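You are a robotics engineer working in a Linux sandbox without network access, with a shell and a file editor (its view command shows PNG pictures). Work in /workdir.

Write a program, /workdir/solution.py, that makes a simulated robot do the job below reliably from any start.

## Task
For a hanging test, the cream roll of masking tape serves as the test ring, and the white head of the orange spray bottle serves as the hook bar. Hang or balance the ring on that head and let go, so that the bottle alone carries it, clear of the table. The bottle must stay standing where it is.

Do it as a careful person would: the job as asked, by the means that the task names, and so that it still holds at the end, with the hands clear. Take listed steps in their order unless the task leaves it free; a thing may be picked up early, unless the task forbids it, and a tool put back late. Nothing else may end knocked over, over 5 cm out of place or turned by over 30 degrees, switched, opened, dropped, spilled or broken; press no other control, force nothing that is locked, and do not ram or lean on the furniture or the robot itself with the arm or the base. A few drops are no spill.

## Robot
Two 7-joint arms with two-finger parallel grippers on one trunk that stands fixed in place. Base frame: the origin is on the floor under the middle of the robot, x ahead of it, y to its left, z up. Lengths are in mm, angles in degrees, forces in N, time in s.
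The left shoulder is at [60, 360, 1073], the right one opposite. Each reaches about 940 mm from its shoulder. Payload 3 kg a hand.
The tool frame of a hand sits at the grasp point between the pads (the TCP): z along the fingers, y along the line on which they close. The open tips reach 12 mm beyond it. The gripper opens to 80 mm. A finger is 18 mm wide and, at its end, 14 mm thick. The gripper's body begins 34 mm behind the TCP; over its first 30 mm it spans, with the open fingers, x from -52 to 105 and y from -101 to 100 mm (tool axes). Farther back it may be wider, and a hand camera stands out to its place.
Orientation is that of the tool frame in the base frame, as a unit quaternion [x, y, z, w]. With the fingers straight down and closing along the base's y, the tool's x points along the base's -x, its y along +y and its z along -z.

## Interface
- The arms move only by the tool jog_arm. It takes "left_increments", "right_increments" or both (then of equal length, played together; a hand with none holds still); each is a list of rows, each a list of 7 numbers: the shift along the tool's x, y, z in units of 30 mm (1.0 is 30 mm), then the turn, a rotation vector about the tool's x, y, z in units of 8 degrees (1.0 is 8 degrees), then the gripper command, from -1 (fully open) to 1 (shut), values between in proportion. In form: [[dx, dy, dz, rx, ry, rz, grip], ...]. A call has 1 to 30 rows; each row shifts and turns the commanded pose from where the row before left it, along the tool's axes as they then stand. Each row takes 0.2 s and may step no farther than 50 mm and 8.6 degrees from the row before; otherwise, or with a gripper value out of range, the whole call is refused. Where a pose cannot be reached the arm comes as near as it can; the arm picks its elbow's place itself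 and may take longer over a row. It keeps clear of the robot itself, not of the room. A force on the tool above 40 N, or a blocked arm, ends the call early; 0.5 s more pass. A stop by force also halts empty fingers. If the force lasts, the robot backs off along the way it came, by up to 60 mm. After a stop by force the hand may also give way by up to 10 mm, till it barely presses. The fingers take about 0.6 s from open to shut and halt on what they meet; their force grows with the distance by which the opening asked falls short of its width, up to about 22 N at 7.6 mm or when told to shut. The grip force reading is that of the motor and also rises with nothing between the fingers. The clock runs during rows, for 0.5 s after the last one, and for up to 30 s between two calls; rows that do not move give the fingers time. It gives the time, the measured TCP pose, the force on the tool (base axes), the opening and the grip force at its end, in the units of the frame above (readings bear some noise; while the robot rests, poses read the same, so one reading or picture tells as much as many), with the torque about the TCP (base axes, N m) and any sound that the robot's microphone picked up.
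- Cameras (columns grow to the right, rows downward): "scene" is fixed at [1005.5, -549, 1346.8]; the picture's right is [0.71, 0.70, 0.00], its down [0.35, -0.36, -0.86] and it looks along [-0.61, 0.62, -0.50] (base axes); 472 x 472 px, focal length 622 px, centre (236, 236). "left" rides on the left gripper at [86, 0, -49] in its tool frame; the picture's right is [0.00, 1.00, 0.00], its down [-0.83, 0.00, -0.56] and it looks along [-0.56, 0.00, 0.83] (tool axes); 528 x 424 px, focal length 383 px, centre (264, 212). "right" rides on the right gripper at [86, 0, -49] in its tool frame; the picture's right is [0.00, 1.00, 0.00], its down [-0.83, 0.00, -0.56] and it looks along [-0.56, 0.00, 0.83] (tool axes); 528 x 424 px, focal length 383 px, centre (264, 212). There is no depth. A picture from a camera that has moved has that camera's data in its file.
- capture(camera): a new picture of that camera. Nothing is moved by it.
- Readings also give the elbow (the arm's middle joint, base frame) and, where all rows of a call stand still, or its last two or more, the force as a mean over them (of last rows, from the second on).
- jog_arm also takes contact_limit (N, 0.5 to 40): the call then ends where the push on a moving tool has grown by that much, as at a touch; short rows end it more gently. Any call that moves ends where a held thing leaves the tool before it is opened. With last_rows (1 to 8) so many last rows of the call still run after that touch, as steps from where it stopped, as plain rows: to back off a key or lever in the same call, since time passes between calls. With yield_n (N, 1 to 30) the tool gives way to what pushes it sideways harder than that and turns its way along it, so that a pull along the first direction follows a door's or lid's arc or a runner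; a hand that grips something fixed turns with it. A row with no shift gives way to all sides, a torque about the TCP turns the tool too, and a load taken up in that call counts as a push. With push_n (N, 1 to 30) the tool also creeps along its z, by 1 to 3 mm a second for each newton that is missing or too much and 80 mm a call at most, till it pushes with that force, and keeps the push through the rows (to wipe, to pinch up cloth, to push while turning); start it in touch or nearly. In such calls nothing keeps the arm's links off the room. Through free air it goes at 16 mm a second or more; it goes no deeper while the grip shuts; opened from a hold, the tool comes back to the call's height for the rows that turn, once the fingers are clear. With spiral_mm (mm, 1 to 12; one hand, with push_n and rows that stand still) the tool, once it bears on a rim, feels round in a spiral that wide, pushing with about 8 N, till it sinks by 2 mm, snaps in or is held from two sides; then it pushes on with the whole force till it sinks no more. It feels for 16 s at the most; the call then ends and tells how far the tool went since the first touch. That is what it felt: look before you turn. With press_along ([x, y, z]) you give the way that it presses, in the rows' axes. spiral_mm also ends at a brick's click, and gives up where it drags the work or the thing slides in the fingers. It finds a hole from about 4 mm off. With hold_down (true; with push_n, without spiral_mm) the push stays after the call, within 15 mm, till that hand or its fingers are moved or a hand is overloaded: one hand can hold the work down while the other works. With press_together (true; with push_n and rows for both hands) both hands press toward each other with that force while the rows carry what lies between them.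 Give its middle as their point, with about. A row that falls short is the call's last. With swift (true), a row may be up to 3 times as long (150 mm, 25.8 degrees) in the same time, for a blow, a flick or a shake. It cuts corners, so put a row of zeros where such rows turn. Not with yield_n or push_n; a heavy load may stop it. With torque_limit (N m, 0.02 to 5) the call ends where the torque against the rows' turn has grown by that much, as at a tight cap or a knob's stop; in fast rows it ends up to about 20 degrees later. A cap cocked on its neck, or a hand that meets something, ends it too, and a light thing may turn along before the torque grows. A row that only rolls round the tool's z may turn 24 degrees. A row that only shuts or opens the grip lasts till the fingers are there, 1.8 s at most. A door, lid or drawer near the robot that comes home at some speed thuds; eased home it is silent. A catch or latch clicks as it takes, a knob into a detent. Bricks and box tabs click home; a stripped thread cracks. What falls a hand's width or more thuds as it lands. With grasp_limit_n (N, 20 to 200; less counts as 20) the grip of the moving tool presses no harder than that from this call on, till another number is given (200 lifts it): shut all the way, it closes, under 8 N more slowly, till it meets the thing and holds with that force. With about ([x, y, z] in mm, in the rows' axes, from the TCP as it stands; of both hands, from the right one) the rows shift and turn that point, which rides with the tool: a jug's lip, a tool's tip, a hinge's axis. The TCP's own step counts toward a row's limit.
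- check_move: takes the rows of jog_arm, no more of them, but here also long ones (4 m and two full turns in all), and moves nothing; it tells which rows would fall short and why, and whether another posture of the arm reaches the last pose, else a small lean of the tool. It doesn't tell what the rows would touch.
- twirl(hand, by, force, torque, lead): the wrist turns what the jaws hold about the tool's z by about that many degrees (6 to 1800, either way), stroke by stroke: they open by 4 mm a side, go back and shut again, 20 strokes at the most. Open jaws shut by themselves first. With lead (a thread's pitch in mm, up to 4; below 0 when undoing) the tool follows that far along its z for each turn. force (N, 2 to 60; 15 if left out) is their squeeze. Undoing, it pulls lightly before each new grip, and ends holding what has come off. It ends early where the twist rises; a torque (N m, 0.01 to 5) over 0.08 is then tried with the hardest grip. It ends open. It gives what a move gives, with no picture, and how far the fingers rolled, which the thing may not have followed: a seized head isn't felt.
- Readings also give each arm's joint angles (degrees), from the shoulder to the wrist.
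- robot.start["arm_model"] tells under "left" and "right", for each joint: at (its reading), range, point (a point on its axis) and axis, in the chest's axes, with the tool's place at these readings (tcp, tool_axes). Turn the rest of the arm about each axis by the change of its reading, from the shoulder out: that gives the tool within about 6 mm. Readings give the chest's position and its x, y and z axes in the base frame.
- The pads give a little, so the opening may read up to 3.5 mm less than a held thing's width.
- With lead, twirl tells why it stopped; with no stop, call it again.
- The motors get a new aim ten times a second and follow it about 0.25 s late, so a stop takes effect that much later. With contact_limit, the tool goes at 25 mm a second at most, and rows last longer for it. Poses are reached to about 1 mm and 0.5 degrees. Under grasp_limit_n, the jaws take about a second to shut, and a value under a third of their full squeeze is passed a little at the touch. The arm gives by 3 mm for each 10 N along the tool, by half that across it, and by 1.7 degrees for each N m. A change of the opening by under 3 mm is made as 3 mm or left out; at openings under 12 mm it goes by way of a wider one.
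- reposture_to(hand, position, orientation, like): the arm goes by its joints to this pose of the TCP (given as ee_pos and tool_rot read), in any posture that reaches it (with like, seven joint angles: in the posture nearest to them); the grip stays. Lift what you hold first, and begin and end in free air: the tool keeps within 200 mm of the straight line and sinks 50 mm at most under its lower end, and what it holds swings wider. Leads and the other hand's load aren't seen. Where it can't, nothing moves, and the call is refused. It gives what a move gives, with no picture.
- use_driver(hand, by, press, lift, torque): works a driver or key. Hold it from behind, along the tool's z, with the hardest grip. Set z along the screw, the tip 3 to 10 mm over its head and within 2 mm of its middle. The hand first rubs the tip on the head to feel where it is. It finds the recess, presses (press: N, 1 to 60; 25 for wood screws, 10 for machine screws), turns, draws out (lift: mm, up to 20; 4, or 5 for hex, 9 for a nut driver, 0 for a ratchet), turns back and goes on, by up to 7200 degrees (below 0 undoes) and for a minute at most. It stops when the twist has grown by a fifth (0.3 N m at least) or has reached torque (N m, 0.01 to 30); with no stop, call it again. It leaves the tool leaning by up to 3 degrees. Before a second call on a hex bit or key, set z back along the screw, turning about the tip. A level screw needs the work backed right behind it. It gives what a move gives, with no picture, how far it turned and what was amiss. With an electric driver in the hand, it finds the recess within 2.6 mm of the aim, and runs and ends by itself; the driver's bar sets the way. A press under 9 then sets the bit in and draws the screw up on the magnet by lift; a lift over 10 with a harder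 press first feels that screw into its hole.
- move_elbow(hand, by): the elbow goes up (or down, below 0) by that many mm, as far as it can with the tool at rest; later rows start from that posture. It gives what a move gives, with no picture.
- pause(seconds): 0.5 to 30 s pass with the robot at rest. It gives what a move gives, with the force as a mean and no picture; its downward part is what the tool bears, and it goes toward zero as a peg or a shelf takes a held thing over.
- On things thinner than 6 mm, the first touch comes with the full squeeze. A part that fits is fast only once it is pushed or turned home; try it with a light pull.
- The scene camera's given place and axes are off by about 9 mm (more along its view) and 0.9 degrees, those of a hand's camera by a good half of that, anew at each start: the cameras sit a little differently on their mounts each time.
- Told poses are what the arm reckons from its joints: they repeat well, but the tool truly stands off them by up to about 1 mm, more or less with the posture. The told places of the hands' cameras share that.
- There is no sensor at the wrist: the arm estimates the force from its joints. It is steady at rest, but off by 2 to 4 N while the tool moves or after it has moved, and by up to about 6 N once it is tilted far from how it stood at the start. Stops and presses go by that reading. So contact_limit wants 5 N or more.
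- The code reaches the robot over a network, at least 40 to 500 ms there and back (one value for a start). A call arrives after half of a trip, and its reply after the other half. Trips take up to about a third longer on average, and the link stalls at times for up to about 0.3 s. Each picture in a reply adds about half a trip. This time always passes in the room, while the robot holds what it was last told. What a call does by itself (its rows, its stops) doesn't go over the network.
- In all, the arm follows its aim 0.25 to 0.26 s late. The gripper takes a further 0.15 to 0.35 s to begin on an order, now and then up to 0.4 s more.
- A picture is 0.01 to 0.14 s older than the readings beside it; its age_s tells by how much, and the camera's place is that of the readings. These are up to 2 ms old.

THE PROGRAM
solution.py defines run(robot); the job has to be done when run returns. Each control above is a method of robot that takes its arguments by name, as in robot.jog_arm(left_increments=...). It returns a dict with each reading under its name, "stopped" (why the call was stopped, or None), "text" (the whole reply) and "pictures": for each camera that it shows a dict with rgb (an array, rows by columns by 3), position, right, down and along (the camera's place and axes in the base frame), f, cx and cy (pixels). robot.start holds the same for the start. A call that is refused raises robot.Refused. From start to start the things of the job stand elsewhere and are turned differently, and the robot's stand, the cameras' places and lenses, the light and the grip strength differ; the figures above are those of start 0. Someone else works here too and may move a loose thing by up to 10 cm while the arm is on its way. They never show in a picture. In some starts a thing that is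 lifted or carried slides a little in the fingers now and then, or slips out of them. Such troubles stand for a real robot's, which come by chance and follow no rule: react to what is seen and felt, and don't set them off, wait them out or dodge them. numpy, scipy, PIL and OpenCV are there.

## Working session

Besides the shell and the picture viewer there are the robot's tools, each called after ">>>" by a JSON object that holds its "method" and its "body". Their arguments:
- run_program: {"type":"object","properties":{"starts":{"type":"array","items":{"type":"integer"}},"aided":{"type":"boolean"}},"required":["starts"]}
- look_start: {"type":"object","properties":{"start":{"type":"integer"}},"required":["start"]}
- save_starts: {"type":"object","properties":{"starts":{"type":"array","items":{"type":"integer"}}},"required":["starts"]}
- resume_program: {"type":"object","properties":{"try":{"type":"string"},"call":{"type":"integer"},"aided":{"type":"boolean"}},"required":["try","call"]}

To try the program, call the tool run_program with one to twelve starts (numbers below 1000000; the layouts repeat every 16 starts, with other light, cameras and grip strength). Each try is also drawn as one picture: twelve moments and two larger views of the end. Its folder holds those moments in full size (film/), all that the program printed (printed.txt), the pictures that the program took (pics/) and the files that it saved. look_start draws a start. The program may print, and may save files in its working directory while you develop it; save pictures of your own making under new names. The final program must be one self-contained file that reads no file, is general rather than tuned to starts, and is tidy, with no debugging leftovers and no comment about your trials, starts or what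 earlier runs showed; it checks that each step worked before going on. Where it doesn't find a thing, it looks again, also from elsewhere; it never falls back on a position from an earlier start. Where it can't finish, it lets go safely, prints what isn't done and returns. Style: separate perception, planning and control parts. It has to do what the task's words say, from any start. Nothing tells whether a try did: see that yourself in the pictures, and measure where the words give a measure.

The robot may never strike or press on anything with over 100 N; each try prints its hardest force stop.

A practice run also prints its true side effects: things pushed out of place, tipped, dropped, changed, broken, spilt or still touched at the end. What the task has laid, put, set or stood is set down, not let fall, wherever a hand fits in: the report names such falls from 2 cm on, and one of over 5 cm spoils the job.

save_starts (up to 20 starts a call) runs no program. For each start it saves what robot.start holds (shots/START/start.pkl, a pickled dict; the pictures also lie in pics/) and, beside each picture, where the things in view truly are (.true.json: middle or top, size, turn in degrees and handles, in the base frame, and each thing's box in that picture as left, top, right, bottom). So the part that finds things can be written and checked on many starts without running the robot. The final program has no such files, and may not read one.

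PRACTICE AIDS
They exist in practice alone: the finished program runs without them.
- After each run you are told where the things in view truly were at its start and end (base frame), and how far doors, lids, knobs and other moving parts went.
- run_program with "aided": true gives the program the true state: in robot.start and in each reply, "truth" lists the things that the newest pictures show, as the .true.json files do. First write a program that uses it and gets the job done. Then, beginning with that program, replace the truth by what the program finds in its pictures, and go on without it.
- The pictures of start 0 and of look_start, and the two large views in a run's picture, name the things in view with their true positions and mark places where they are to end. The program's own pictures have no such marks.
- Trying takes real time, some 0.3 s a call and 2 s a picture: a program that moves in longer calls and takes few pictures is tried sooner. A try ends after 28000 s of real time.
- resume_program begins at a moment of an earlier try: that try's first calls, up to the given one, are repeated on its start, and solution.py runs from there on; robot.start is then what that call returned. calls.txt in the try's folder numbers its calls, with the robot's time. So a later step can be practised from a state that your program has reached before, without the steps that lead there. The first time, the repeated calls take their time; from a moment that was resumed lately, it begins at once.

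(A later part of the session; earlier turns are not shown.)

```bash
cd /workdir && sed -n 900,1260p solution.py
```

```text
                and all(arm_clearance(kinematics.outline(posture), other) > 20.0
                        for posture in postures for other in obstacles)):
            return poses[:-1] + [goal]
    return None


def hand_body(opening, load=None):
    """Points of a hand, and of the roll that it holds, in the tool frame."""
    return np.vstack([PALM, finger_points(opening)] + ([load.place(ring_points())] if load else []))


def can_carry_past(kinematics, stops, load, bottle, obstacle):
    """Whether an arm finds its way through `stops` (rest, standoff, grasp, hover) with `obstacle` in place."""
    postures = kinematics.solve(stops)[0]
    legs = ((0, hand_body(80.0)), (2, hand_body(0.0, load)))
    return (all(arm_clearance(kinematics.outline(posture), obstacle) > 45.0 for posture in postures)
            and all(plan_path(kinematics, postures[leg], stops[leg], stops[leg + 1], body, bottle, [obstacle])
                    for leg, body in legs))


# ---------------------------------------------------------------- control

GAP_OPEN, GAP_READY, GAP_LOOSE, GAP_SHUT = 80.0, 46.0, 31.0, 0.0
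TOUCH = 6.0  # N that count as a touch
DRAG = 8.0   # N on the roll's wall, to draw it along
LIFT = 45.0  # off the table, before the roll is carried
ATTEMPTS = 25


class Setback(Exception):
    """A step went wrong in a way that a new attempt may put right."""


class Failure(Exception):
    """The job cannot be finished."""


class Arm:
    """Moves one arm by jog rows and tells its latest readings."""

    def __init__(self, robot, hand, readings):
        self.robot, self.hand, self.readings = robot, hand, readings
        self.kinematics = Kinematics(robot.start, hand)
        self.opening = GAP_OPEN
        self.load = None  # the roll's pose in the tool frame, while it is held

    def read(self, name):
        return self.readings[f"{self.hand}_{name}"]

    @property
    def pose(self):
        return Pose(np.array(self.read("ee_pos")), Rotation.from_quat(self.read("tool_rot")).as_matrix())

    @property
    def outline(self):
        return self.kinematics.outline(self.read("joint angles"))

    @property
    def holds_wall(self):
        return self.opening == GAP_SHUT and abs(self.read("finger_gap") - RING_WALL) < 6.0

    def check_load(self):
        if self.load and not self.holds_wall:
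            self.load = None
            raise Setback("the roll slipped out of the fingers")

    def jog(self, rows, **limits):
        """Play rows of (shift, turn); returns why they were stopped, or None."""
        grip = 1.0 - 2.0 * self.opening / GAP_OPEN
        rows = [[*map(float, shift / 30.0), *map(float, twist / 8.0), grip] for shift, twist in rows]
        for first in range(0, len(rows), 30):
            reply = self.robot.jog_arm(**{f"{self.hand}_increments": rows[first:first + 30]}, **limits)
            self.readings.update(reply)
            self.check_load()
            if self.load and "left the tool" in (reply["stopped"] or ""):
                raise Setback("the roll slipped in the fingers")
            if reply["stopped"]:
                return reply["stopped"]
        return None

    def follow(self, poses, **limits):
        steps = zip([self.pose] + poses, poses)
        return self.jog([(a.local(b.position), a.turn_to(b)) for a, b in steps], **limits)

    def is_at(self, goal, slack=3.0):
        return (np.linalg.norm(goal.position - self.pose.position) < slack
                and np.linalg.norm(self.pose.turn_to(goal)) < slack)

    def move(self, goal, step=20.0, **limits):
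        """Straight to `goal`, which has to be reached."""
        stopped = self.follow(straight_path(self.pose, goal, step), **limits)
        if stopped or not self.is_at(goal, 5.0):
            raise Setback(f"the {self.hand} hand fell short: {stopped or 'out of reach'}")

    def feel(self, goal):
        """Slowly toward `goal`; tells whether a touch ended the move."""
        return self.follow(straight_path(self.pose, goal, 1.5), contact_limit=TOUCH) is not None

    def touch_down(self, goal):
        """Down through `goal` till the fingers touch; returns the height of their tips."""
        self.move(goal.shifted(40.0 * UP))
        if not self.feel(goal.shifted(-40.0 * UP)):
            raise Setback("the fingers touched neither the roll nor the table")
        return self.pose.place(finger_points(self.opening))[:, 2].min()

    def rise(self, height, step=15.0):
        """Up by `height`, drawing in toward the shoulder where the arm would not reach straight up."""
        inward = level_toward(self.pose.position, self.kinematics.shoulder)
        goals = [self.pose.shifted(height * (UP + share * inward)) for share in (0.0, 0.1, 0.25)]
        self.follow(straight_path(self.pose, goals[np.argmax(self.kinematics.solve(goals)[1])], step))

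    def set_opening(self, opening):
        self.opening, self.load = opening, None
        self.jog([(np.zeros(3), np.zeros(3))])

    def grip(self, ring):
        """Shut the fingers on the wall of the roll, which lies at the pose `ring`."""
        self.set_opening(GAP_SHUT)
        if not self.holds_wall:
            raise Setback("the fingers missed the roll's wall")
        self.load = self.pose.inverse() @ ring


class Job:
    """Finds, fetches and balances the roll, checking each step."""

    def __init__(self, robot):
        self.robot = robot
        self.readings = dict(robot.start)
        self.arms = {hand: Arm(robot, hand, self.readings) for hand in HANDS}
        self.bottle = None     # its pose
        self.views = []        # pictures of the table so far
        self.used = Counter()  # how often each hand has used each hold
        self.picked_at = None  # the tool's pose where the roll was taken from the table

    def do(self):
        self.locate_bottle()
        for _ in range(ATTEMPTS):
            try:
                if self.attempt():
                    return
            except (Setback, self.robot.Refused) as setback:
                print(f"Trying again: {setback}")
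                self.recover()
        raise Failure("the roll could not be balanced in the allowed attempts")

    def attempt(self):
        """Take the next step that the roll's place calls for; tells whether the job is done."""
        trouble = "the roll was not found on the table"
        for camera, ring in self.ring_sightings():
            if ring.pose.position[2] > self.bottle.position[2] + BOTTLE_HEIGHT / 2:
                return self.confirm_rest(camera, ring)
            if self.fetch(np.r_[ring.pose.position[:2], self.bottle.position[2] + RING_HEIGHT / 2]):
                return False
            trouble = "the roll lies where neither hand can get it"
        raise Failure(trouble)

    def fetch(self, middle):
        """Carry the roll from `middle` to its seat, or draw it nearer; tells whether there was a way."""
        plan = plan_fetch({hand: arm.kinematics for hand, arm in self.arms.items()}, middle, self.bottle,
                          partial(is_bare_table, self.views, middle, self.bottle), self.used)
        if isinstance(plan, Pull):
            self.used[plan.hand, plan.hook] += 1
            self.pull_nearer(plan, middle)
        elif isinstance(plan, Carry):
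            self.used[plan.hand, plan.grasp] += 1
            self.carry_to_seat(plan, middle)
        return plan is not None

    def other(self, arm):
        return next(other for other in self.arms.values() if other is not arm)

    def pause(self, seconds):
        self.readings.update(self.robot.pause(seconds=seconds))

    # -- looking

    def look(self, camera):
        screens = [screen for arm in self.arms.values()
                   for screen in hand_screens(arm.pose, arm.read("finger_gap"), with_palm=arm.hand != camera)]
        return View(self.robot.capture(camera=camera)["pictures"][camera], screens)

    def look_around(self):
        views = {camera: self.look(camera) for camera in (*HANDS, "scene")}
        self.views += views.values()
        return views

    def look_at(self, target):
        """A picture of `target`, taken by the nearer hand from a safe distance."""
        arm = min(self.arms.values(), key=lambda arm: np.linalg.norm(arm.kinematics.shoulder - target))
        with suppress(Setback, self.robot.Refused):
            self.travel(arm, aimed_pose(arm.kinematics, target))
        return self.look(arm.hand)

    def vantages(self):
        """Pictures by camera: first from where the hands are, then from ever new places."""
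        yield self.look_around()
        for poses in zip(*(sweep_poses(arm.kinematics) for arm in self.arms.values())):
            for arm, pose in zip(self.arms.values(), poses):
                arm.opening = GAP_OPEN
                with suppress(Setback, self.robot.Refused):
                    self.travel(arm, pose)
            yield self.look_around()

    def locate_bottle(self):
        """Find the bottle with a hand's camera; a distant or partial view only tells where to look."""
        for views in self.vantages():
            fit = min(filter(None, map(find_bottle, views.values())), default=None,
                      key=lambda fit: (not shows_head(fit), fit.vagueness))
            if fit and (fit.view is views["scene"] or not shows_head(fit)):
                fit = find_bottle(self.look_at(fit.pose.place(BOTTLE_HEIGHT / 2 * UP)))
            if fit and shows_head(fit):
                self.bottle = upright(fit.pose)
                return
        raise Failure("the spray bottle was not found")

    def ring_sightings(self):
        """For each vantage that shows the roll, on the head or on the table: the best camera and its fit."""
        for views in self.vantages():
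            fits = {camera: track_ring(view, Pose(self.bottle.place(SEAT))) or find_ring(view, self.bottle)
                    for camera, view in views.items()}
            seen = [(camera, fit) for camera, fit in fits.items() if fit]
            if seen:
                yield min(seen, key=lambda sighting: sighting[1].vagueness)

    def confirm_rest(self, camera, before):
        """With the hands clear, watch that the roll stays still on the head."""
        ring = before.pose.place(ring_points()), np.zeros(1)
        for arm in self.arms.values():
            if arm_clearance(arm.outline, ring) < 40.0:
                self.park(arm)
                return False
        self.pause(5.0)
        after = track_ring(self.look(camera), before.pose)
        return (after is not None and after.view.apart(before.pose.position, after.pose.position) < 1.5
                and angle_between(before.pose.axes[:, 2], after.pose.axes[:, 2]) < 2.0)

    # -- moving about

    def travel(self, arm, goal):
        """Through free air to `goal`, clear of table, bottle and the other arm."""
        if self.bottle is None:
            arm.move(goal)
            return
        for _ in range(2):
            path = plan_path(arm.kinematics, arm.read("joint angles"), arm.pose, goal,
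                             hand_body(arm.opening, arm.load), self.bottle, [self.other(arm).outline])
            if path is None:
                raise Setback(f"there is no clear way for the {arm.hand} hand")
            stopped = arm.follow(path)
            if stopped:
                raise Setback(f"the {arm.hand} hand was stopped: {stopped}")
            if arm.is_at(goal):
                return
        raise Setback(f"the {arm.hand} hand fell short")

    def park(self, arm):
        if not arm.is_at(rest_pose(arm.kinematics), 10.0):
            self.travel(arm, rest_pose(arm.kinematics))

    # -- fetching

    def come_over(self, arm, goal, middle):
        """Bring the hand over `goal`, a pose at the roll, and return where its camera sees the roll."""
        self.travel(arm, standoff(goal))
        ring = find_ring(self.look(arm.hand), self.bottle)
        if ring is None or np.linalg.norm(ring.pose.position[:2] - middle[:2]) > 25.0:
            raise Setback("the roll is no longer where it was")
        return np.r_[ring.pose.position[:2], middle[2]]

    def check_ring_at(self, arm, ring):
        """The hand is down at the roll; see that it still lies at the pose `ring`."""
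        if cream_share(self.look(arm.hand), ring) < 0.45:
            raise Setback("the roll is no longer at the fingers")

    def pull_nearer(self, pull, middle):
        """Set the shut fingers into the roll's hole or on its wall, and draw it over the table."""
        arm = self.arms[pull.hand]
        self.park(self.other(arm))
        arm.opening = GAP_SHUT
        seen = self.come_over(arm, pull.start, middle)
        table = arm.touch_down(pull.start.shifted(seen - middle)) - pull.hook.on_wall * RING_HEIGHT
        self.check_ring_at(arm, Pose(np.r_[seen[:2], table + RING_HEIGHT / 2]))
        if pull.hook.on_wall:
            limits = {"push_n": DRAG, "press_along": [float(part) for part in -UP @ arm.pose.axes]}
        else:
            arm.rise(8.0)
            limits = {"contact_limit": 15.0}
        stopped = arm.follow(straight_path(arm.pose, arm.pose.shifted(pull.shift), 8.0), **limits)
        if stopped:
            raise Setback(f"drawing the roll nearer was stopped: {stopped}")
        arm.follow([arm.pose.shifted(8.0 * (UP - unit(pull.shift)))])
        arm.rise(STANDOFF)

    def pick(self, arm, carry, middle):
        """Grasp the roll's wall at a height felt from the table, and lift it a little."""
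        arm.opening = GAP_READY
        middle = self.come_over(arm, carry.grasp.tool_pose(middle, carry.pick_side), middle)
        table = arm.touch_down(carry.grasp.tool_pose(middle, carry.pick_side))
        ring = Pose(np.r_[middle[:2], table + RING_HEIGHT / 2])
        self.picked_at = carry.grasp.tool_pose(ring.position, carry.pick_side)
        arm.move(self.picked_at)
        self.check_ring_at(arm, ring)
        arm.grip(ring)
        self.bottle = self.bottle.shifted((table - self.bottle.position[2]) * UP)
        arm.rise(LIFT)

    def carry_to_seat(self, carry, middle):
        holder = self.arms[carry.hand]
        watcher = self.other(holder)

        def hover():
            return carry.grasp.tool_pose(self.bottle.place(SEAT), carry.seat_side).shifted(HOVER * UP)

        def way_is_clear():
            grasp = carry.grasp.tool_pose(middle, carry.pick_side)
            return can_carry_past(holder.kinematics, [holder.pose, standoff(grasp), grasp.shifted(LIFT * UP), hover()],
                                  grasp.inverse() @ Pose(middle), self.bottle, watcher.outline)

        post, head = self.survey_head(watcher, holder, hover())
        if not way_is_clear():
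            self.park(watcher)
            if not way_is_clear():
                raise Setback("there is no clear way from the roll to the head")
        self.pick(holder, carry, middle)
        self.travel(holder, hover())
        if not watcher.is_at(post):
            self.travel(watcher, post)
        self.balance(holder, watcher, head)
        holder.rise(60.0, 10.0)
        self.park(holder)

    def survey_head(self, watcher, holder, hover):
        """Find a post from which to watch the seat; returns it, and the bottle's pose as seen from it."""
        hovering = holder.kinematics.outline(holder.kinematics.solve([hover])[0][0])
        post = plan_view(watcher.kinematics, self.bottle.place(SEAT - 34.0 * UP), seat_views(self.bottle),
                         self.bottle, [hovering])
        if post is None:
            raise Setback("the second hand has no view of the bottle's head")
        watcher.opening = GAP_OPEN
        if not watcher.is_at(post, 10.0):
            self.park(holder)
            self.travel(watcher, post)
        fit = track_bottle(self.look(watcher.hand), self.bottle)
        if fit is None or np.linalg.norm(fit.pose.position - self.bottle.position) > 30.0:
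            self.locate_bottle()
            raise Setback("the bottle is not where it was")
        self.bottle = upright(Pose(np.r_[fit.pose.position[:2], self.bottle.position[2]], fit.pose.axes))
        return watcher.pose, fit.pose

    # -- balancing

    def gauge(self, watcher, head, expected, height):
        """The roll's offset from its seat in the bottle's axes, and its axis; it is about `height` above."""
        view = self.look(watcher.hand)
        fit = track_ring(view, Pose(head.place(SEAT + expected)))
        if fit is None:
            raise Setback("the roll does not show over the head")
        if not bottle_is_still(view, head, fit.pose):
            raise Setback("the bottle has shifted")
        seen = head.local(fit.pose.position)[2] - SEAT[2]
```

>>> {"method": "run_program", "body": {"starts": [304,305,306,307,308,309,310,311,312,313,314,315]}}

```text
start 304: the program ran to its end; ended at 151 s after 75 calls; force stops 0; side effects: none; picture: runs/032_start304/film.png
truly, at the start (base frame, mm): masking tape middle [700.0, 0.0, 762.0], turned -90.0 degrees; small spray bottle middle [685.0, -192.0, 862.0], turned -90.0 degrees; small spray bottle trigger middle [685.0, -161.0, 930.0], turned to -0.0 degrees (shut 0.0, open 20.0)
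truly, at the end (base frame, mm): masking tape middle [685.0, -185.0, 984.0], turned 63.0 degrees; small spray bottle middle [685.0, -191.0, 862.0], turned -90.0 degrees; small spray bottle trigger middle [685.0, -161.0, 930.0], turned to -0.0 degrees (shut 0.0, open 20.0)
truly, parts that move: small spray bottle trigger turns from 0 (shut) to 20 (open) degrees: -0 at the start, -0 to -0 on the way, -0 at the end; left notepad cover turns from 0 (shut) to 182 (open) degrees: -0 at the start, -0 to -0 on the way, -0 at the end
Trying again: the roll slipped out of the fingers
Trying again: the roll slipped out of the fingers
Done: the roll rests on the bottle's head.

start 305: the program ran to its end; ended at 103 s after 51 calls; force stops 0; side effects: none; picture: runs/032_start305/film.png
truly, at the start (base frame, mm): masking tape middle [900.0, 50.0, 762.0], turned -90.0 degrees; small spray bottle middle [885.0, -142.0, 862.0], turned -90.0 degrees; small spray bottle trigger middle [885.0, -111.0, 930.0], turned to -0.0 degrees (shut 0.0, open 20.0)
truly, at the end (base frame, mm): masking tape middle [886.0, -137.0, 984.0], turned -38.0 degrees; small spray bottle middle [885.0, -142.0, 862.0], turned -90.0 degrees; small spray bottle trigger middle [885.0, -111.0, 930.0], turned to -0.0 degrees (shut 0.0, open 20.0)
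truly, parts that move: small spray bottle trigger turns from 0 (shut) to 20 (open) degrees: -0 at the start, -0 to -0 on the way, -0 at the end; left notepad cover turns from 0 (shut) to 182 (open) degrees: -0 at the start, -0 to -0 on the way, -0 at the end; right notepad cover turns from 0 (shut) to 182 (open) degrees: -0 at the start, -0 to -0 on the way, -0 at the end
Done: the roll rests on the bottle's head.

start 306: the program ran to its end; ended at 85 s after 38 calls; force stops 0; side effects: none; picture: runs/032_start306/film.png
truly, at the start (base frame, mm): masking tape middle [800.0, 150.0, 762.0], turned -90.0 degrees; small spray bottle middle [785.0, -42.0, 862.0], turned -90.0 degrees; small spray bottle trigger middle [785.0, -11.0, 930.0], turned to -0.0 degrees (shut 0.0, open 20.0)
truly, at the end (base frame, mm): masking tape middle [786.0, -36.0, 984.0], turned -134.0 degrees; small spray bottle middle [785.0, -42.0, 862.0], turned -90.0 degrees
truly, parts that move: small spray bottle trigger turns from 0 (shut) to 20 (open) degrees: -0 at the start, -0 to -0 on the way, -0 at the end; left notepad cover turns from 0 (shut) to 182 (open) degrees: -0 at the start, -0 to -0 on the way, -0 at the end; right notepad cover turns from 0 (shut) to 182 (open) degrees: -0 at the start, -0 to -0 on the way, -0 at the end
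Done: the roll rests on the bottle's head.

start 307: the program ran to its end; ended at 164 s after 68 calls; force stops 0; side effects: none; picture: runs/032_start307/film.png
truly, at the start (base frame, mm): masking tape middle [850.0, 100.0, 762.0], turned -90.0 degrees; small spray bottle middle [835.0, -92.0, 862.0], turned -90.0 degrees; small spray bottle trigger middle [835.0, -61.0, 930.0], turned to -0.0 degrees (shut 0.0, open 20.0)
truly, at the end (base frame, mm): masking tape middle [835.0, -87.0, 984.0], turned -26.0 degrees; small spray bottle middle [835.0, -92.0, 862.0], turned -90.0 degrees; small spray bottle trigger middle [835.0, -61.0, 930.0], turned to -0.0 degrees (shut 0.0, open 20.0)
truly, parts that move: small spray bottle trigger turns from 0 (shut) to 20 (open) degrees: -0 at the start, -0 to -0 on the way, -0 at the end; left notepad cover turns from 0 (shut) to 182 (open) degrees: -0 at the start, -0 to -0 on the way, -0 at the end; right notepad cover turns from 0 (shut) to 182 (open) degrees: -0 at the start, -0 to -0 on the way, -0 at the end
Trying again: the roll slipped out of the fingers
Done: the roll rests on the bottle's head.

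start 308: the program ran to its end; ended at 55 s after 31 calls; force stops 0; side effects: none; picture: runs/032_start308/film.png
truly, at the start (base frame, mm): masking tape middle [800.0, 150.0, 762.0], turned -90.0 degrees; small spray bottle middle [785.0, -42.0, 862.0], turned -90.0 degrees; small spray bottle trigger middle [785.0, -11.0, 930.0], turned to -0.0 degrees (shut 0.0, open 20.0)
truly, at the end (base frame, mm): masking tape middle [785.0, -44.0, 982.0], turned -133.0 degrees; small spray bottle middle [785.0, -42.0, 862.0], turned -90.0 degrees
truly, parts that move: small spray bottle trigger turns from 0 (shut) to 20 (open) degrees: -0 at the start, -0 to -0 on the way, -0 at the end
Done: the roll rests on the bottle's head.

start 309: the program ran to its end; ended at 65 s after 34 calls; force stops 0; side effects: none; picture: runs/032_start309/film.png
truly, at the start (base frame, mm): masking tape middle [750.0, 50.0, 762.0], turned -90.0 degrees; small spray bottle middle [735.0, -142.0, 862.0], turned -90.0 degrees; small spray bottle trigger middle [735.0, -111.0, 930.0], turned to -0.0 degrees (shut 0.0, open 20.0)
truly, at the end (base frame, mm): masking tape middle [735.0, -134.0, 984.0], turned -56.0 degrees; small spray bottle middle [735.0, -141.0, 862.0], turned -90.0 degrees; small spray bottle trigger middle [735.0, -111.0, 930.0], turned to -0.0 degrees (shut 0.0, open 20.0)
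truly, parts that move: small spray bottle trigger turns from 0 (shut) to 20 (open) degrees: -0 at the start, -0 to -0 on the way, -0 at the end; left notepad cover turns from 0 (shut) to 182 (open) degrees: -0 at the start, -0 to -0 on the way, -0 at the end
Done: the roll rests on the bottle's head.

start 310: the program ran to its end; ended at 118 s after 69 calls; force stops 0; side effects: none; picture: runs/032_start310/film.png
truly, at the start (base frame, mm): masking tape middle [750.0, 100.0, 762.0], turned -90.0 degrees; small spray bottle middle [735.0, -92.0, 862.0], turned -90.0 degrees; small spray bottle trigger middle [735.0, -61.0, 930.0], turned to -0.0 degrees (shut 0.0, open 20.0)
truly, at the end (base frame, mm): masking tape middle [735.0, -85.0, 984.0], turned -175.0 degrees; small spray bottle middle [735.0, -91.0, 862.0], turned -90.0 degrees; small spray bottle trigger middle [735.0, -61.0, 930.0], turned to -0.0 degrees (shut 0.0, open 20.0)
truly, parts that move: small spray bottle trigger turns from 0 (shut) to 20 (open) degrees: -0 at the start, -0 to -0 on the way, -0 at the end; left notepad cover turns from 0 (shut) to 182 (open) degrees: -0 at the start, -0 to -0 on the way, -0 at the end; right notepad cover turns from 0 (shut) to 182 (open) degrees: -0 at the start, -0 to -0 on the way, -0 at the end
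Trying again: the roll slipped out of the fingers
Trying again: the fingers missed the roll's wall
Done: the roll rests on the bottle's head.

start 311: the program ran to its end; ended at 76 s after 38 calls; force stops 0; side effects: none; picture: runs/032_start311/film.png
truly, at the start (base frame, mm): masking tape middle [750.0, 200.0, 762.0], turned -90.0 degrees; small spray bottle middle [735.0, 8.0, 862.0], turned -90.0 degrees; small spray bottle trigger middle [735.0, 39.0, 930.0], turned to -0.0 degrees (shut 0.0, open 20.0)
truly, at the end (base frame, mm): masking tape middle [736.0, 13.0, 984.0], turned -119.0 degrees; small spray bottle middle [735.0, 8.0, 862.0], turned -90.0 degrees; small spray bottle trigger middle [735.0, 39.0, 930.0], turned to -0.0 degrees (shut 0.0, open 20.0)
truly, parts that move: small spray bottle trigger turns from 0 (shut) to 20 (open) degrees: -0 at the start, -0 to -0 on the way, -0 at the end
Done: the roll rests on the bottle's head.

start 312: the program ran to its end; ended at 163 s after 89 calls; force stops 0; side effects: none; picture: runs/032_start312/film.png
truly, at the start (base frame, mm): masking tape middle [750.0, 100.0, 762.0], turned -90.0 degrees; small spray bottle middle [735.0, -92.0, 862.0], turned -90.0 degrees; small spray bottle trigger middle [735.0, -61.0, 930.0], turned to -0.0 degrees (shut 0.0, open 20.0)
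truly, at the end (base frame, mm): masking tape middle [735.0, -86.0, 984.0], turned -126.0 degrees; small spray bottle middle [735.0, -92.0, 862.0], turned -90.0 degrees; small spray bottle trigger middle [735.0, -61.0, 930.0], turned to -0.0 degrees (shut 0.0, open 20.0)
truly, parts that move: small spray bottle trigger turns from 0 (shut) to 20 (open) degrees: -0 at the start, -0 to -0 on the way, -0 at the end; left notepad cover turns from 0 (shut) to 182 (open) degrees: -0 at the start, -0 to -0 on the way, -0 at the end
Trying again: the roll slipped out of the fingers
Trying again: the roll slipped out of the fingers
Trying again: the roll slipped out of the fingers
Done: the roll rests on the bottle's head.

start 313: the program ran to its end; ended at 97 s after 55 calls; force stops 0; side effects: none; picture: runs/032_start313/film.png
truly, at the start (base frame, mm): masking tape middle [700.0, 150.0, 762.0], turned -90.0 degrees; small spray bottle middle [685.0, -42.0, 862.0], turned -90.0 degrees; small spray bottle trigger middle [685.0, -11.0, 930.0], turned to -0.0 degrees (shut 0.0, open 20.0)
truly, at the end (base frame, mm): masking tape middle [685.0, -43.0, 982.0], turned 30.0 degrees; small spray bottle middle [685.0, -41.0, 862.0], turned -90.0 degrees; small spray bottle trigger middle [685.0, -11.0, 930.0], turned to -0.0 degrees (shut 0.0, open 20.0)
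truly, parts that move: small spray bottle trigger turns from 0 (shut) to 20 (open) degrees: -0 at the start, -0 to -0 on the way, -0 at the end
Trying again: the roll slipped out of the fingers
Done: the roll rests on the bottle's head.

start 314: the program ran to its end; ended at 70 s after 38 calls; force stops 0; side effects: none; picture: runs/032_start314/film.png
truly, at the start (base frame, mm): masking tape middle [750.0, 100.0, 762.0], turned -90.0 degrees; small spray bottle middle [735.0, -92.0, 862.0], turned -90.0 degrees; small spray bottle trigger middle [735.0, -61.0, 930.0], turned to -0.0 degrees (shut 0.0, open 20.0)
truly, at the end (base frame, mm): masking tape middle [736.0, -87.0, 984.0], turned -123.0 degrees; small spray bottle middle [735.0, -92.0, 862.0], turned -90.0 degrees
truly, parts that move: small spray bottle trigger turns from 0 (shut) to 20 (open) degrees: -0 at the start, -0 to -0 on the way, -0 at the end
Done: the roll rests on the bottle's head.

start 315: the program ran to its end; ended at 145 s after 70 calls; force stops 1, the hardest at 40 N; side effects: none; picture: runs/032_start315/film.png
truly, at the start (base frame, mm): masking tape middle [850.0, 0.0, 762.0], turned -90.0 degrees; small spray bottle middle [835.0, -192.0, 862.0], turned -90.0 degrees; small spray bottle trigger middle [835.0, -161.0, 930.0], turned to -0.0 degrees (shut 0.0, open 20.0)
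truly, at the end (base frame, mm): masking tape middle [836.0, -186.0, 984.0], turned -34.0 degrees; small spray bottle middle [835.0, -192.0, 862.0], turned -90.0 degrees; small spray bottle trigger middle [835.0, -161.0, 930.0], turned to -0.0 degrees (shut 0.0, open 20.0)
truly, parts that move: small spray bottle trigger turns from 0 (shut) to 20 (open) degrees: -0 at the start, -0 to -0 on the way, -0 at the end; left notepad cover turns from 0 (shut) to 182 (open) degrees: -0 at the start, -0 to -0 on the way, -0 at the end; right notepad cover turns from 0 (shut) to 182 (open) degrees: -0 at the start, -0 to -0 on the way, -0 at the end
Trying again: the roll slipped out of the fingers
Done: the roll rests on the bottle's head.
```

View /workdir/runs/032_start315/film.png

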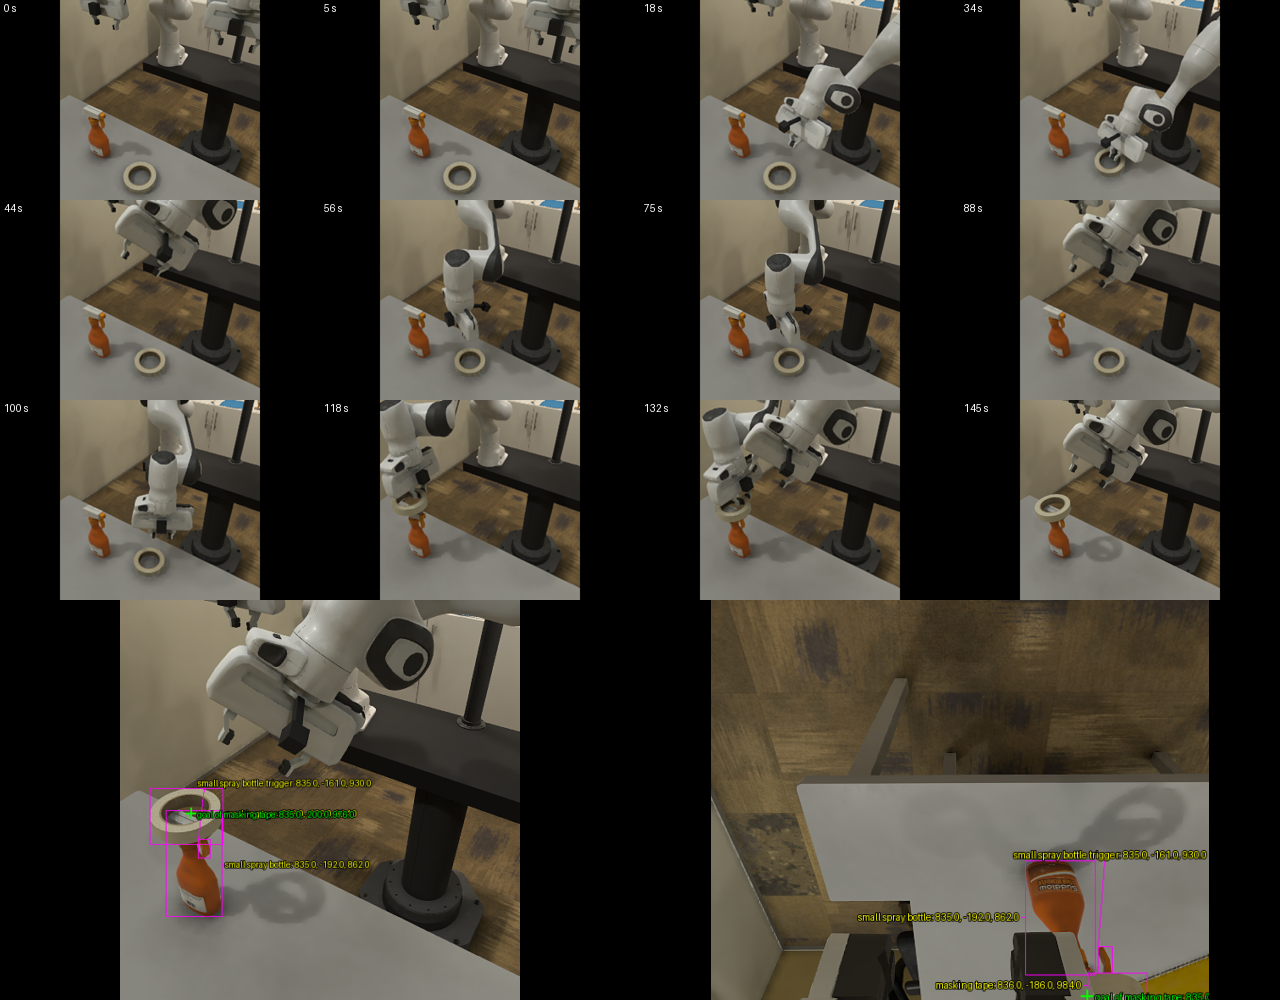

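```bash
cd /workdir && cat runs/032_start315/calls.txt | cut -c1-220; ls runs/032_start315
```

```text
1 0.1 s capture
2 0.3 s capture
3 0.5 s capture
4 4.7 s capture
5 4.9 s capture
6 5.1 s capture
7 11.4 s jog_arm
8 18.2 s jog_arm
9 18.3 s capture
10 20.3 s jog_arm
11 26.9 s jog_arm
12 29.4 s jog_arm
13 29.5 s capture
14 30.4 s jog_arm
15 34.4 s jog_arm
16 35.2 s jog_arm
17 37.4 s jog_arm
18 37.6 s capture
19 37.8 s capture
20 37.9 s capture
21 44.5 s jog_arm
22 44.6 s capture
23 50.0 s jog_arm
24 51.0 s jog_arm
25 56.4 s jog_arm
26 56.5 s capture
27 58.4 s jog_arm
28 65.0 s jog_arm
29 67.2 s jog_arm
30 68.0 s jog_arm
31 68.1 s capture
32 69.6 s jog_arm
33 71.0 s jog_arm
34 72.6 s pause
35 74.2 s jog_arm
36 74.3 s capture
37 74.5 s capture
38 74.7 s capture
39 83.1 s jog_arm
40 88.3 s jog_arm
41 88.5 s capture
42 94.0 s jog_arm
43 99.5 s jog_arm
44 99.7 s capture
45 101.6 s jog_arm
46 108.2 s jog_arm
47 109.6 s jog_arm
48 110.4 s jog_arm
49 110.5 s capture
50 111.8 s jog_arm
51 113.2 s jog_arm
52 117.6 s jog_arm
53 122.7 s jog_arm
54 122.8 s capture
55 124.3 s jog_arm
56 126.3 s jog_arm
57 126.4 s capture
58 127.4 s jog_arm
59 128.2 s jog_arm
60 130.5 s jog_arm
61 130.7 s capture
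62 132.0 s jog_arm
63 132.1 s capture
64 134.3 s jog_arm
65 138.2 s jog_arm
66 138.3 s capture
67 138.5 s capture
68 138.7 s capture
69 144.6 s pause
70 144.7 s capture
calls.txt
film
film.png
pics
printed.txt
solution.py
```

```bash
cd /workdir && cp solution.py dev/solution_clean_v4.py && rm -rf dev/src_v4 && cp -r src dev/src_v4 && cat > solution.py <<'EOF'
def run(robot):
    print(robot.start.get("stopped"))
    print(str(robot.start.get("text"))[:900])
EOF
```

```text
(no output)
```

>>> {"method": "resume_program", "body": {"try": "032_start315", "call": 12}}

```text
start 315: the program ran to its end; ended at 29 s after 0 calls; force stops 1, the hardest at 40 N; side effects: none; picture: runs/033_start315/film.png
truly, at the start (base frame, mm): masking tape middle [850.0, 0.0, 762.0], turned -90.0 degrees; small spray bottle middle [835.0, -192.0, 862.0], turned -90.0 degrees; small spray bottle trigger middle [835.0, -161.0, 930.0], turned to -0.0 degrees (shut 0.0, open 20.0)
truly, at the end (base frame, mm): masking tape middle [849.0, -3.0, 762.0], turned -89.0 degrees; small spray bottle middle [835.0, -192.0, 862.0], turned -90.0 degrees; small spray bottle trigger middle [835.0, -161.0, 930.0], turned to -0.0 degrees (shut 0.0, open 20.0); yellow notepad middle [1220.0, 176.0, 752.0], turned -49.0 degrees; left notepad cover middle [1221.0, 175.0, 755.0], turned to -0.0 degrees (shut 0.0, open 182.0); yellow notepad middle [1265.0, -80.0, 752.0], turned 37.0 degrees; right notepad cover middle [1266.0, -80.0, 755.0], turned to -0.0 degrees (shut 0.0, open 182.0)
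truly, parts that move: small spray bottle trigger turns from 0 (shut) to 20 (open) degrees: -0 at the start, -0 to -0 on the way, -0 at the end; left notepad cover turns from 0 (shut) to 182 (open) degrees: -0 at the start, -0 to -0 on the way, -0 at the end; right notepad cover turns from 0 (shut) to 182 (open) degrees: -0 at the start, -0 to -0 on the way, -0 at the end
stopped in row 10 (left hand): the force on the tool passed its limit at 40 N (the readings are from after the stop); the commanded pose is now the measured one
time: 29.4
left_ee_pos: [840.4, -2.4, 766.0]
left_tool_rot: [0.951, -0.079, 0.299, 0.026]
left_wrist_force: [-1.6, 0.3, -0.1]
left_wrist_torque: [-0.11, -0.17, -0.17]
left_finger_gap: 6.2
left_grasp_force: 0.2
left_joint angles: [17.3, 76.7, 13.0, 51.6, -46.5, 22.9, -134.3]
left_elbow: [365.9, 246.1, 1066.9]
right_ee_pos: [459.9, -359.8, 1162.8]
right_tool_rot: [0.0, 1.0, 0.0, 0.0]
right_wrist_force: [-1.2, -1.4, -0.1]
right_wrist_torque: [0.13, -0.19, -0.14]
right_finger_gap: 80.1
right_grasp_force: 0.0
right_joint angles: [1.5, -28.8, -1.3, 133.9, -0.6, 75.0, 0.6]
right_elbow: [-19.9, -364.1, 1389.8]
left joints allow a turn about the tool's z of: [80.0, -290.0]
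chest position: [0.0, 0.1, 1072.9]
chest axes: [[1.0, 0.0, 0.0], [0.0, 1.0, -0.0001], [0.0, 0.0001, 1.0]]
stops so far: 1, the hardest at 40 N
stopped in row 10 (left hand): the force on the tool passed its limit at 40 N (the r
```

>>> {"method": "resume_program", "body": {"try": "032_start315", "call": 29}}

```text
start 315: the program ran to its end; ended at 67 s after 0 calls; force stops 1, the hardest at 40 N; side effects: none; picture: runs/034_start315/film.png
truly, at the start (base frame, mm): masking tape middle [850.0, 0.0, 762.0], turned -90.0 degrees; small spray bottle middle [835.0, -192.0, 862.0], turned -90.0 degrees; small spray bottle trigger middle [835.0, -161.0, 930.0], turned to -0.0 degrees (shut 0.0, open 20.0)
truly, at the end (base frame, mm): masking tape middle [779.0, -7.0, 762.0], turned -92.0 degrees; small spray bottle middle [835.0, -192.0, 862.0], turned -90.0 degrees; small spray bottle trigger middle [835.0, -161.0, 930.0], turned to -0.0 degrees (shut 0.0, open 20.0)
truly, parts that move: small spray bottle trigger turns from 0 (shut) to 20 (open) degrees: -0 at the start, -0 to -0 on the way, -0 at the end; left notepad cover turns from 0 (shut) to 182 (open) degrees: -0 at the start, -0 to -0 on the way, -0 at the end; right notepad cover turns from 0 (shut) to 182 (open) degrees: -0 at the start, -0 to -0 on the way, -0 at the end
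stopped in row 8 (right hand): the force on the tool changed by as much as was asked; the commanded pose now lies on the row's line, as far along as the tool got
time: 67.2
left_ee_pos: [459.7, 360.6, 1162.4]
left_tool_rot: [0.003, 1.0, -0.001, 0.0]
left_wrist_force: [1.2, -0.1, -1.4]
left_wrist_torque: [-0.22, -0.03, -0.01]
left_finger_gap: 80.1
left_grasp_force: 0.2
left_joint angles: [-9.9, -29.2, 8.1, 133.9, 4.1, 75.1, -4.2]
left_elbow: [-20.1, 334.1, 1388.9]
right_ee_pos: [751.9, -51.4, 762.5]
right_tool_rot: [0.258, 0.966, 0.001, 0.001]
right_wrist_force: [0.4, -0.4, 0.7]
right_wrist_torque: [0.04, 0.07, 0.01]
right_finger_gap: 45.9
right_grasp_force: 0.1
right_joint angles: [21.0, 62.7, 4.6, 66.2, -5.3, 51.3, 56.3]
right_elbow: [354.9, -240.0, 1145.1]
right joints allow a turn about the tool's z of: [70.0, -280.0]
chest position: [0.0, 0.0, 1072.9]
chest axes: [[1.0, 0.0, 0.0], [0.0, 1.0, 0.0], [0.0, 0.0, 1.0]]
stops so far: 1, the hardest at 40 N
stopped in row 8 (right hand): the force on the tool changed by as much as was asked; the com
```

>>> {"method": "resume_program", "body": {"try": "032_start315", "call": 47}}

```text
start 315: the program ran to its end; ended at 109 s after 0 calls; force stops 0; side effects: masking tape on the floor; masking tape was dropped, not set down; picture: runs/035_start315/film.png
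truly, at the start (base frame, mm): masking tape middle [850.0, 0.0, 762.0], turned -90.0 degrees; small spray bottle middle [835.0, -192.0, 862.0], turned -90.0 degrees; small spray bottle trigger middle [835.0, -161.0, 930.0], turned to -0.0 degrees (shut 0.0, open 20.0)
truly, at the end (base frame, mm): masking tape middle [527.0, -282.0, 12.0], turned -60.0 degrees; small spray bottle middle [835.0, -192.0, 862.0], turned -90.0 degrees; small spray bottle trigger middle [835.0, -161.0, 930.0], turned to -0.0 degrees (shut 0.0, open 20.0)
truly, parts that move: small spray bottle trigger turns from 0 (shut) to 20 (open) degrees: -0 at the start, -0 to -0 on the way, -0 at the end
stopped in row 3 (right hand): the force on the tool changed by as much as was asked; the commanded pose now lies on the row's line, as far along as the tool got
time: 109.4
left_ee_pos: [460.0, 359.7, 1162.1]
left_tool_rot: [-0.001, 1.0, -0.003, -0.003]
left_wrist_force: [0.9, 0.6, 0.2]
left_wrist_torque: [-0.13, 0.11, 0.12]
left_finger_gap: 80.1
left_grasp_force: 0.2
left_joint angles: [-2.6, -28.7, 2.1, 133.7, 1.3, 75.3, -1.0]
left_elbow: [-19.1, 353.1, 1389.9]
right_ee_pos: [754.9, 26.9, 763.9]
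right_tool_rot: [-0.257, 0.963, 0.022, 0.084]
right_wrist_force: [0.3, 0.7, 0.1]
right_wrist_torque: [-0.19, -0.08, -0.12]
right_finger_gap: 46.2
right_grasp_force: 0.1
right_joint angles: [24.4, 65.9, 7.2, 63.1, -9.3, 41.5, 3.4]
right_elbow: [348.9, -218.0, 1128.1]
right joints allow a turn about the tool's z of: [130.0, -230.0]
chest position: [0.0, 0.0, 1072.9]
chest axes: [[1.0, 0.0, 0.0], [0.0, 1.0, 0.0], [0.0, 0.0, 1.0]]
stops so far: 1, the hardest at 40 N
stopped in row 3 (right hand): the force on the tool changed by as much as was asked; the
```

View /workdir/runs/035_start315/film.png

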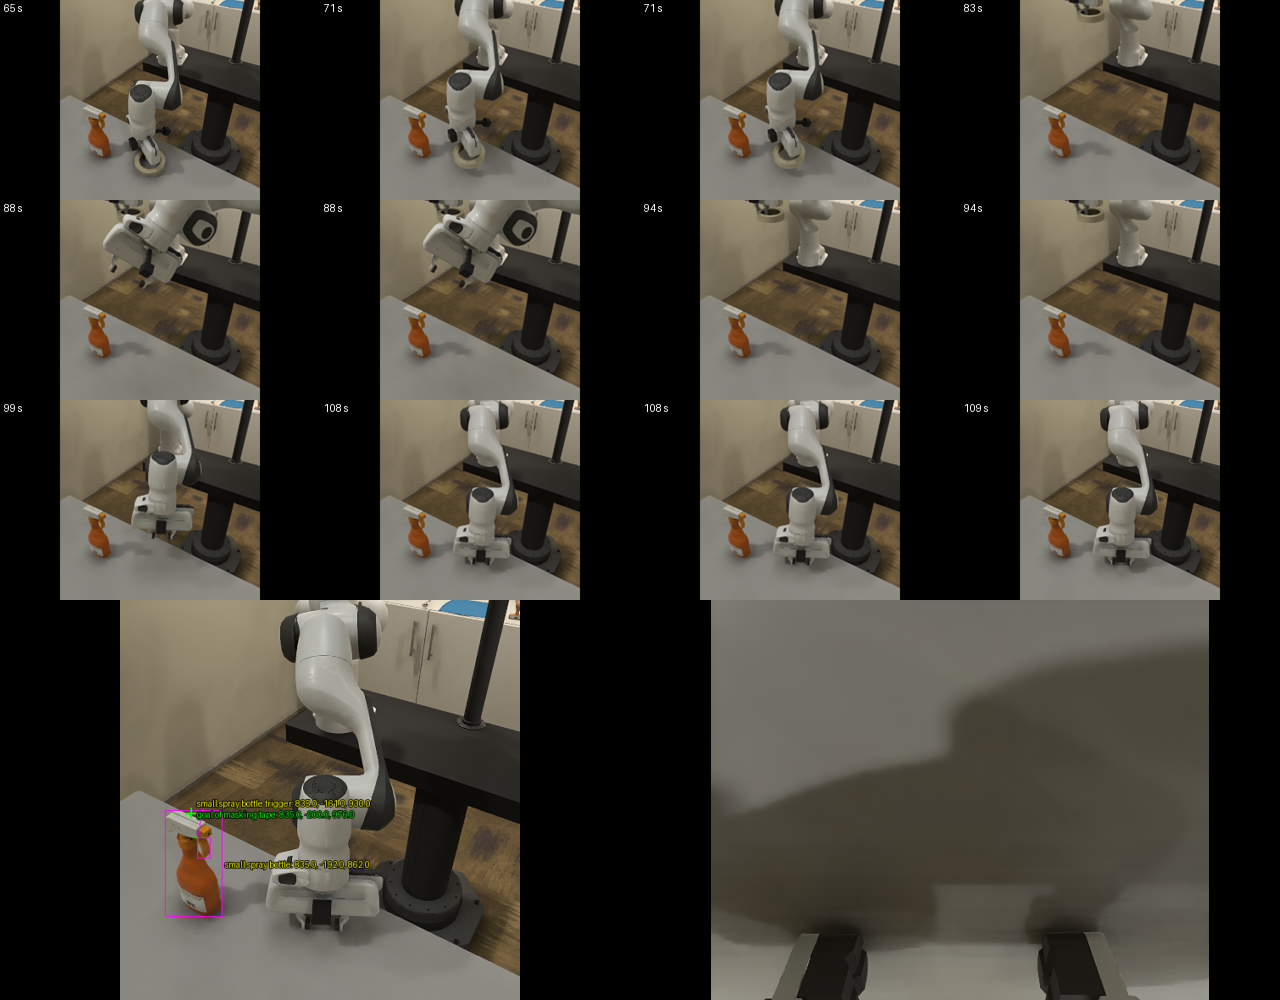

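```bash
cd /workdir && cp dev/solution_clean_v4.py solution.py && ls runs/035_start315 runs/035_start315/film runs/035_start315/pics runs/032_start315/pics; cat runs/035_start315/calls.txt | cut -c1-100 | head -60; ls dev; cat dev/logtail.py
```

```text
runs/032_start315/pics:
000_left.json
000_left.png
000_right.json
000_right.png
000_scene.json
000_scene.png
001_left.json
001_left.png
002_right.json
002_right.png
003_scene.json
003_scene.png
004_left.json
004_left.png
005_right.json
005_right.png
006_scene.json
006_scene.png
011_left.json
011_left.png
016_left.json
016_left.png
022_left.json
022_left.png
023_right.json
023_right.png
024_scene.json
024_scene.png
027_left.json
027_left.png
033_right.json
033_right.png
039_right.json
039_right.png
045_left.json
045_left.png
046_right.json
046_right.png
047_scene.json
047_scene.png
052_left.json
052_left.png
057_right.json
057_right.png
063_right.json
063_right.png
069_left.json
069_left.png
073_left.json
073_left.png
077_left.json
077_left.png
080_left.json
080_left.png
083_left.json
083_left.png
084_right.json
084_right.png
085_scene.json
085_scene.png
087_left.json
087_left.png

runs/035_start315:
calls.txt
film
film.png
printed.txt
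solution.py

runs/035_start315/film:
00_65s.png
01_71s.png
02_71s.png
03_83s.png
04_88s.png
05_88s.png
06_94s.png
07_94s.png
08_99s.png
09_108s.png
10_108s.png
11_109s.png
1 0.1 s capture
2 0.3 s capture
3 0.5 s capture
4 4.7 s capture
5 4.9 s capture
6 5.1 s capture
7 11.4 s jog_arm
8 18.2 s jog_arm
9 18.3 s capture
10 20.3 s jog_arm
11 26.9 s jog_arm
12 29.4 s jog_arm
13 29.5 s capture
14 30.4 s jog_arm
15 34.4 s jog_arm
16 35.2 s jog_arm
17 37.4 s jog_arm
18 37.6 s capture
19 37.8 s capture
20 37.9 s capture
21 44.5 s jog_arm
22 44.6 s capture
23 50.0 s jog_arm
24 51.0 s jog_arm
25 56.4 s jog_arm
26 56.5 s capture
27 58.4 s jog_arm
28 65.0 s jog_arm
29 67.2 s jog_arm
30 68.0 s jog_arm
31 68.1 s capture
32 69.6 s jog_arm
33 70.8 s jog_arm
34 72.5 s pause
35 74.1 s jog_arm
36 74.2 s capture
37 74.4 s capture
38 74.6 s capture
39 83.0 s jog_arm
40 88.2 s jog_arm
41 88.3 s capture
42 93.8 s jog_arm
43 99.4 s jog_arm
44 99.5 s capture
45 101.5 s jog_arm
46 108.1 s jog_arm
47 109.4 s jog_arm
a.png
aided.py
b.png
build.sh
c.png
d.png
explore1.py
explore2.py
explore3.py
explore4.py
explore5.py
feat.py
lib.py
logsheet.py
logtail.py
mont.py
peek.py
pl.py
rect.py
refine.py
sheet.py
showlog.py
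sliptest.py
solution_clean_v2.py
solution_clean_v3.py
solution_clean_v4.py
src_v1
src_v2
src_v3
src_v4
t1.py
t10.py
t11.py
t12.py
t13.py
t14.py
t15.py
t16.py
t17.py
t18.py
t2.py
t3.py
t4.py
t5.py
t6.py
t7.py
t8.py
t9.py
tplan.py
tplan2.py
tplan3.py


# ---- development only: logs what the program sees beside the truth
def _dev():
    import pickle, sys
    np.set_printoptions(precision=1, suppress=True, linewidth=200)
    LOG=[]; T={}
    class Tap:
        def __init__(s,r): s._r=r; s.start=r.start; s.Refused=r.Refused
        def __getattr__(s,n):
            f=getattr(s._r,n)
            def g(**k):
                rep=f(**k); T.update({t['name']:t for t in rep.get('truth') or []})
                if n=='capture': LOG.append(dict(tag=sys._getframe(2).f_code.co_name,cam=k['camera'],pic=rep['pictures'][k['camera']],truth=dict(T),read={a:b for a,b in J[0].readings.items() if a not in('pictures','arm_model','truth')}))
                if n=='jog_arm':
                    h='left' if 'left_increments' in k else 'right'; F=np.array(rep[h+'_wrist_force'])
                    fr=sys._getframe(1); names=[]
                    while fr and len(names)<5: names.append(fr.f_code.co_name); fr=fr.f_back
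                    if (rep['stopped'] and 'as was asked' not in rep['stopped']) or np.linalg.norm(F)>12 or 'push_n' in k:
                        print(f"    {rep['time']:.1f}s {h} {'<'.join(names[1:])} F {F} tool z {Rotation.from_quat(rep[h+'_tool_rot']).as_matrix()[:,2]*100} stop: {(rep['stopped'] or '')[:80]}")
                return rep
            return g
    J=[]; init=Job.__init__
    def init2(s,r): init(s,r); J.append(s)
    Job.__init__=init2
    def rel():
        if 'small spray bottle' not in T or 'masking tape' not in T: return ''
        b=T['small spray bottle']; yaw=b['yaw']+180; B=Pose(np.array([*b['centre'][:2],750.])-8.5*heading(yaw),turn([0,0,yaw]))
        return f"true {B.local(T['masking tape']['centre'])-[14,0,234]} t{T['masking tape']['tilt']}"
    g0=Job.gauge
    def gauge(s,*a):
        o,ax=g0(s,*a); print(f"  {s.readings['time']:.0f}s gauge {o} tilt {np.degrees(ax[:2])} {rel()}"); return o,ax
    Job.gauge=gauge
    c0=cream_share
    def cs(v,r):
        x=c0(v,r); print(f"  cream {x:.2f} expected {r.position} true {T.get('masking tape',{}).get('centre')}"); return x
    globals()['cream_share']=cs
    p0=plan_fetch
    def pf(arms,m,b,free,used):
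        p=p0(arms,m,b,free,used); print(f"{J[0].readings['time']:.0f}s ring {m} bottle {b.position} {type(p).__name__}",getattr(p,'hand',''),getattr(p,'grasp',''),getattr(p,'pick_side',''),getattr(p,'seat_side',''),round(p.cost,1) if p else '',getattr(p,'hook',''),getattr(p,'shift','')); return p
    globals()['plan_fetch']=pf
    r0=run
    def run2(robot):
        T.update({t['name']:t for t in robot.start.get('truth') or []})
        try: r0(Tap(robot))
        finally: pickle.dump(LOG,open('log.pkl','wb')); print(f"end {J[0].readings['time']:.0f}s",rel())
    globals()['run']=run2
_dev()ls: cannot access 'runs/035_start315/pics': No such file or directory
```

```bash
cd /workdir && ls -t dev/*.py | head -12; ls runs | sed 's/_start.*//' | uniq -c | tr '\n' ';'; echo; grep -l "passed its limit" runs/*/printed.txt; grep -h "passed its limit" runs/*/printed.txt | cut -c1-200 | head -40
```

```text
dev/solution_clean_v4.py
dev/logtail.py
dev/t18.py
dev/t17.py
dev/t16.py
dev/tplan3.py
dev/t15.py
dev/peek.py
dev/solution_clean_v3.py
dev/solution_clean_v2.py
dev/t14.py
dev/t11.py
      1 002;      1 003;      1 004;      1 005;      1 006;      1 007;      4 008;     12 009;      2 010;      4 011;      6 012;     12 013;      1 014;      1 015;      1 016;     12 017;     12 018;      3 019;      1 020;      1 021;     12 022;     12 023;      1 024;      1 025;      1 026;      1 027;      1 028;     12 029;     12 030;     12 031;     12 032;      1 033;      1 034;      1 035;
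runs/003_start0/printed.txt
runs/021_start123/printed.txt
runs/024_start206/printed.txt
runs/027_start206/printed.txt
runs/029_start1057/printed.txt
runs/030_start1057/printed.txt
runs/030_start123/printed.txt
runs/033_start315/printed.txt
STOP stopped in row 9 (right hand): the force on the tool passed its limit at 40 N (the readings are from after the stop); the commanded pose is now the measured one
stopped in row 16 (left hand): the force on the tool passed its limit at 40 N (the readings are from after the stop); the commanded pose is now the measured one
stopped in row 16 (left hand): the force on the tool passed its limit at 40 N (the readings are from after the stop); the commanded pose is now the measured one
stopped in row 6 (left hand): the force on the tool passed its limit at 40 N (the readings are from after the stop); the commanded pose is now the measured one
3 46.3 [796.7, 41.7, 765.3] [-1.4, 2.0, -0.8] 0.0 stopped in row 5 (left hand): the force on the tool passed its limit at 40 N (the readings are from 
Trying again: drawing the roll nearer was stopped: stopped in row 10 (left hand): the force on the tool passed its limit at 40 N (the readings are from after the stop); the commanded pose is now the m
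    32.7s left follow<feel<touch_down<pull_nearer F [-2.2  0.7  0.8] tool z [ 63.4 -11.1 -76.6] stop: stopped in row 5 (left hand): the force on the tool passed its limit at 40 N (th
    27.2s left follow<feel<touch_down<pull_nearer F [ 1.  -3.   1.7] tool z [ 56.4  -9.9 -82. ] stop: stopped in row 30 (left hand): the force on the tool passed its limit at 40 N (t
stopped in row 10 (left hand): the force on the tool passed its limit at 40 N (the readings are from after the stop); the commanded pose is now the measured one
stopped in row 10 (left hand): the force on the tool passed its limit at 40 N (the r
```

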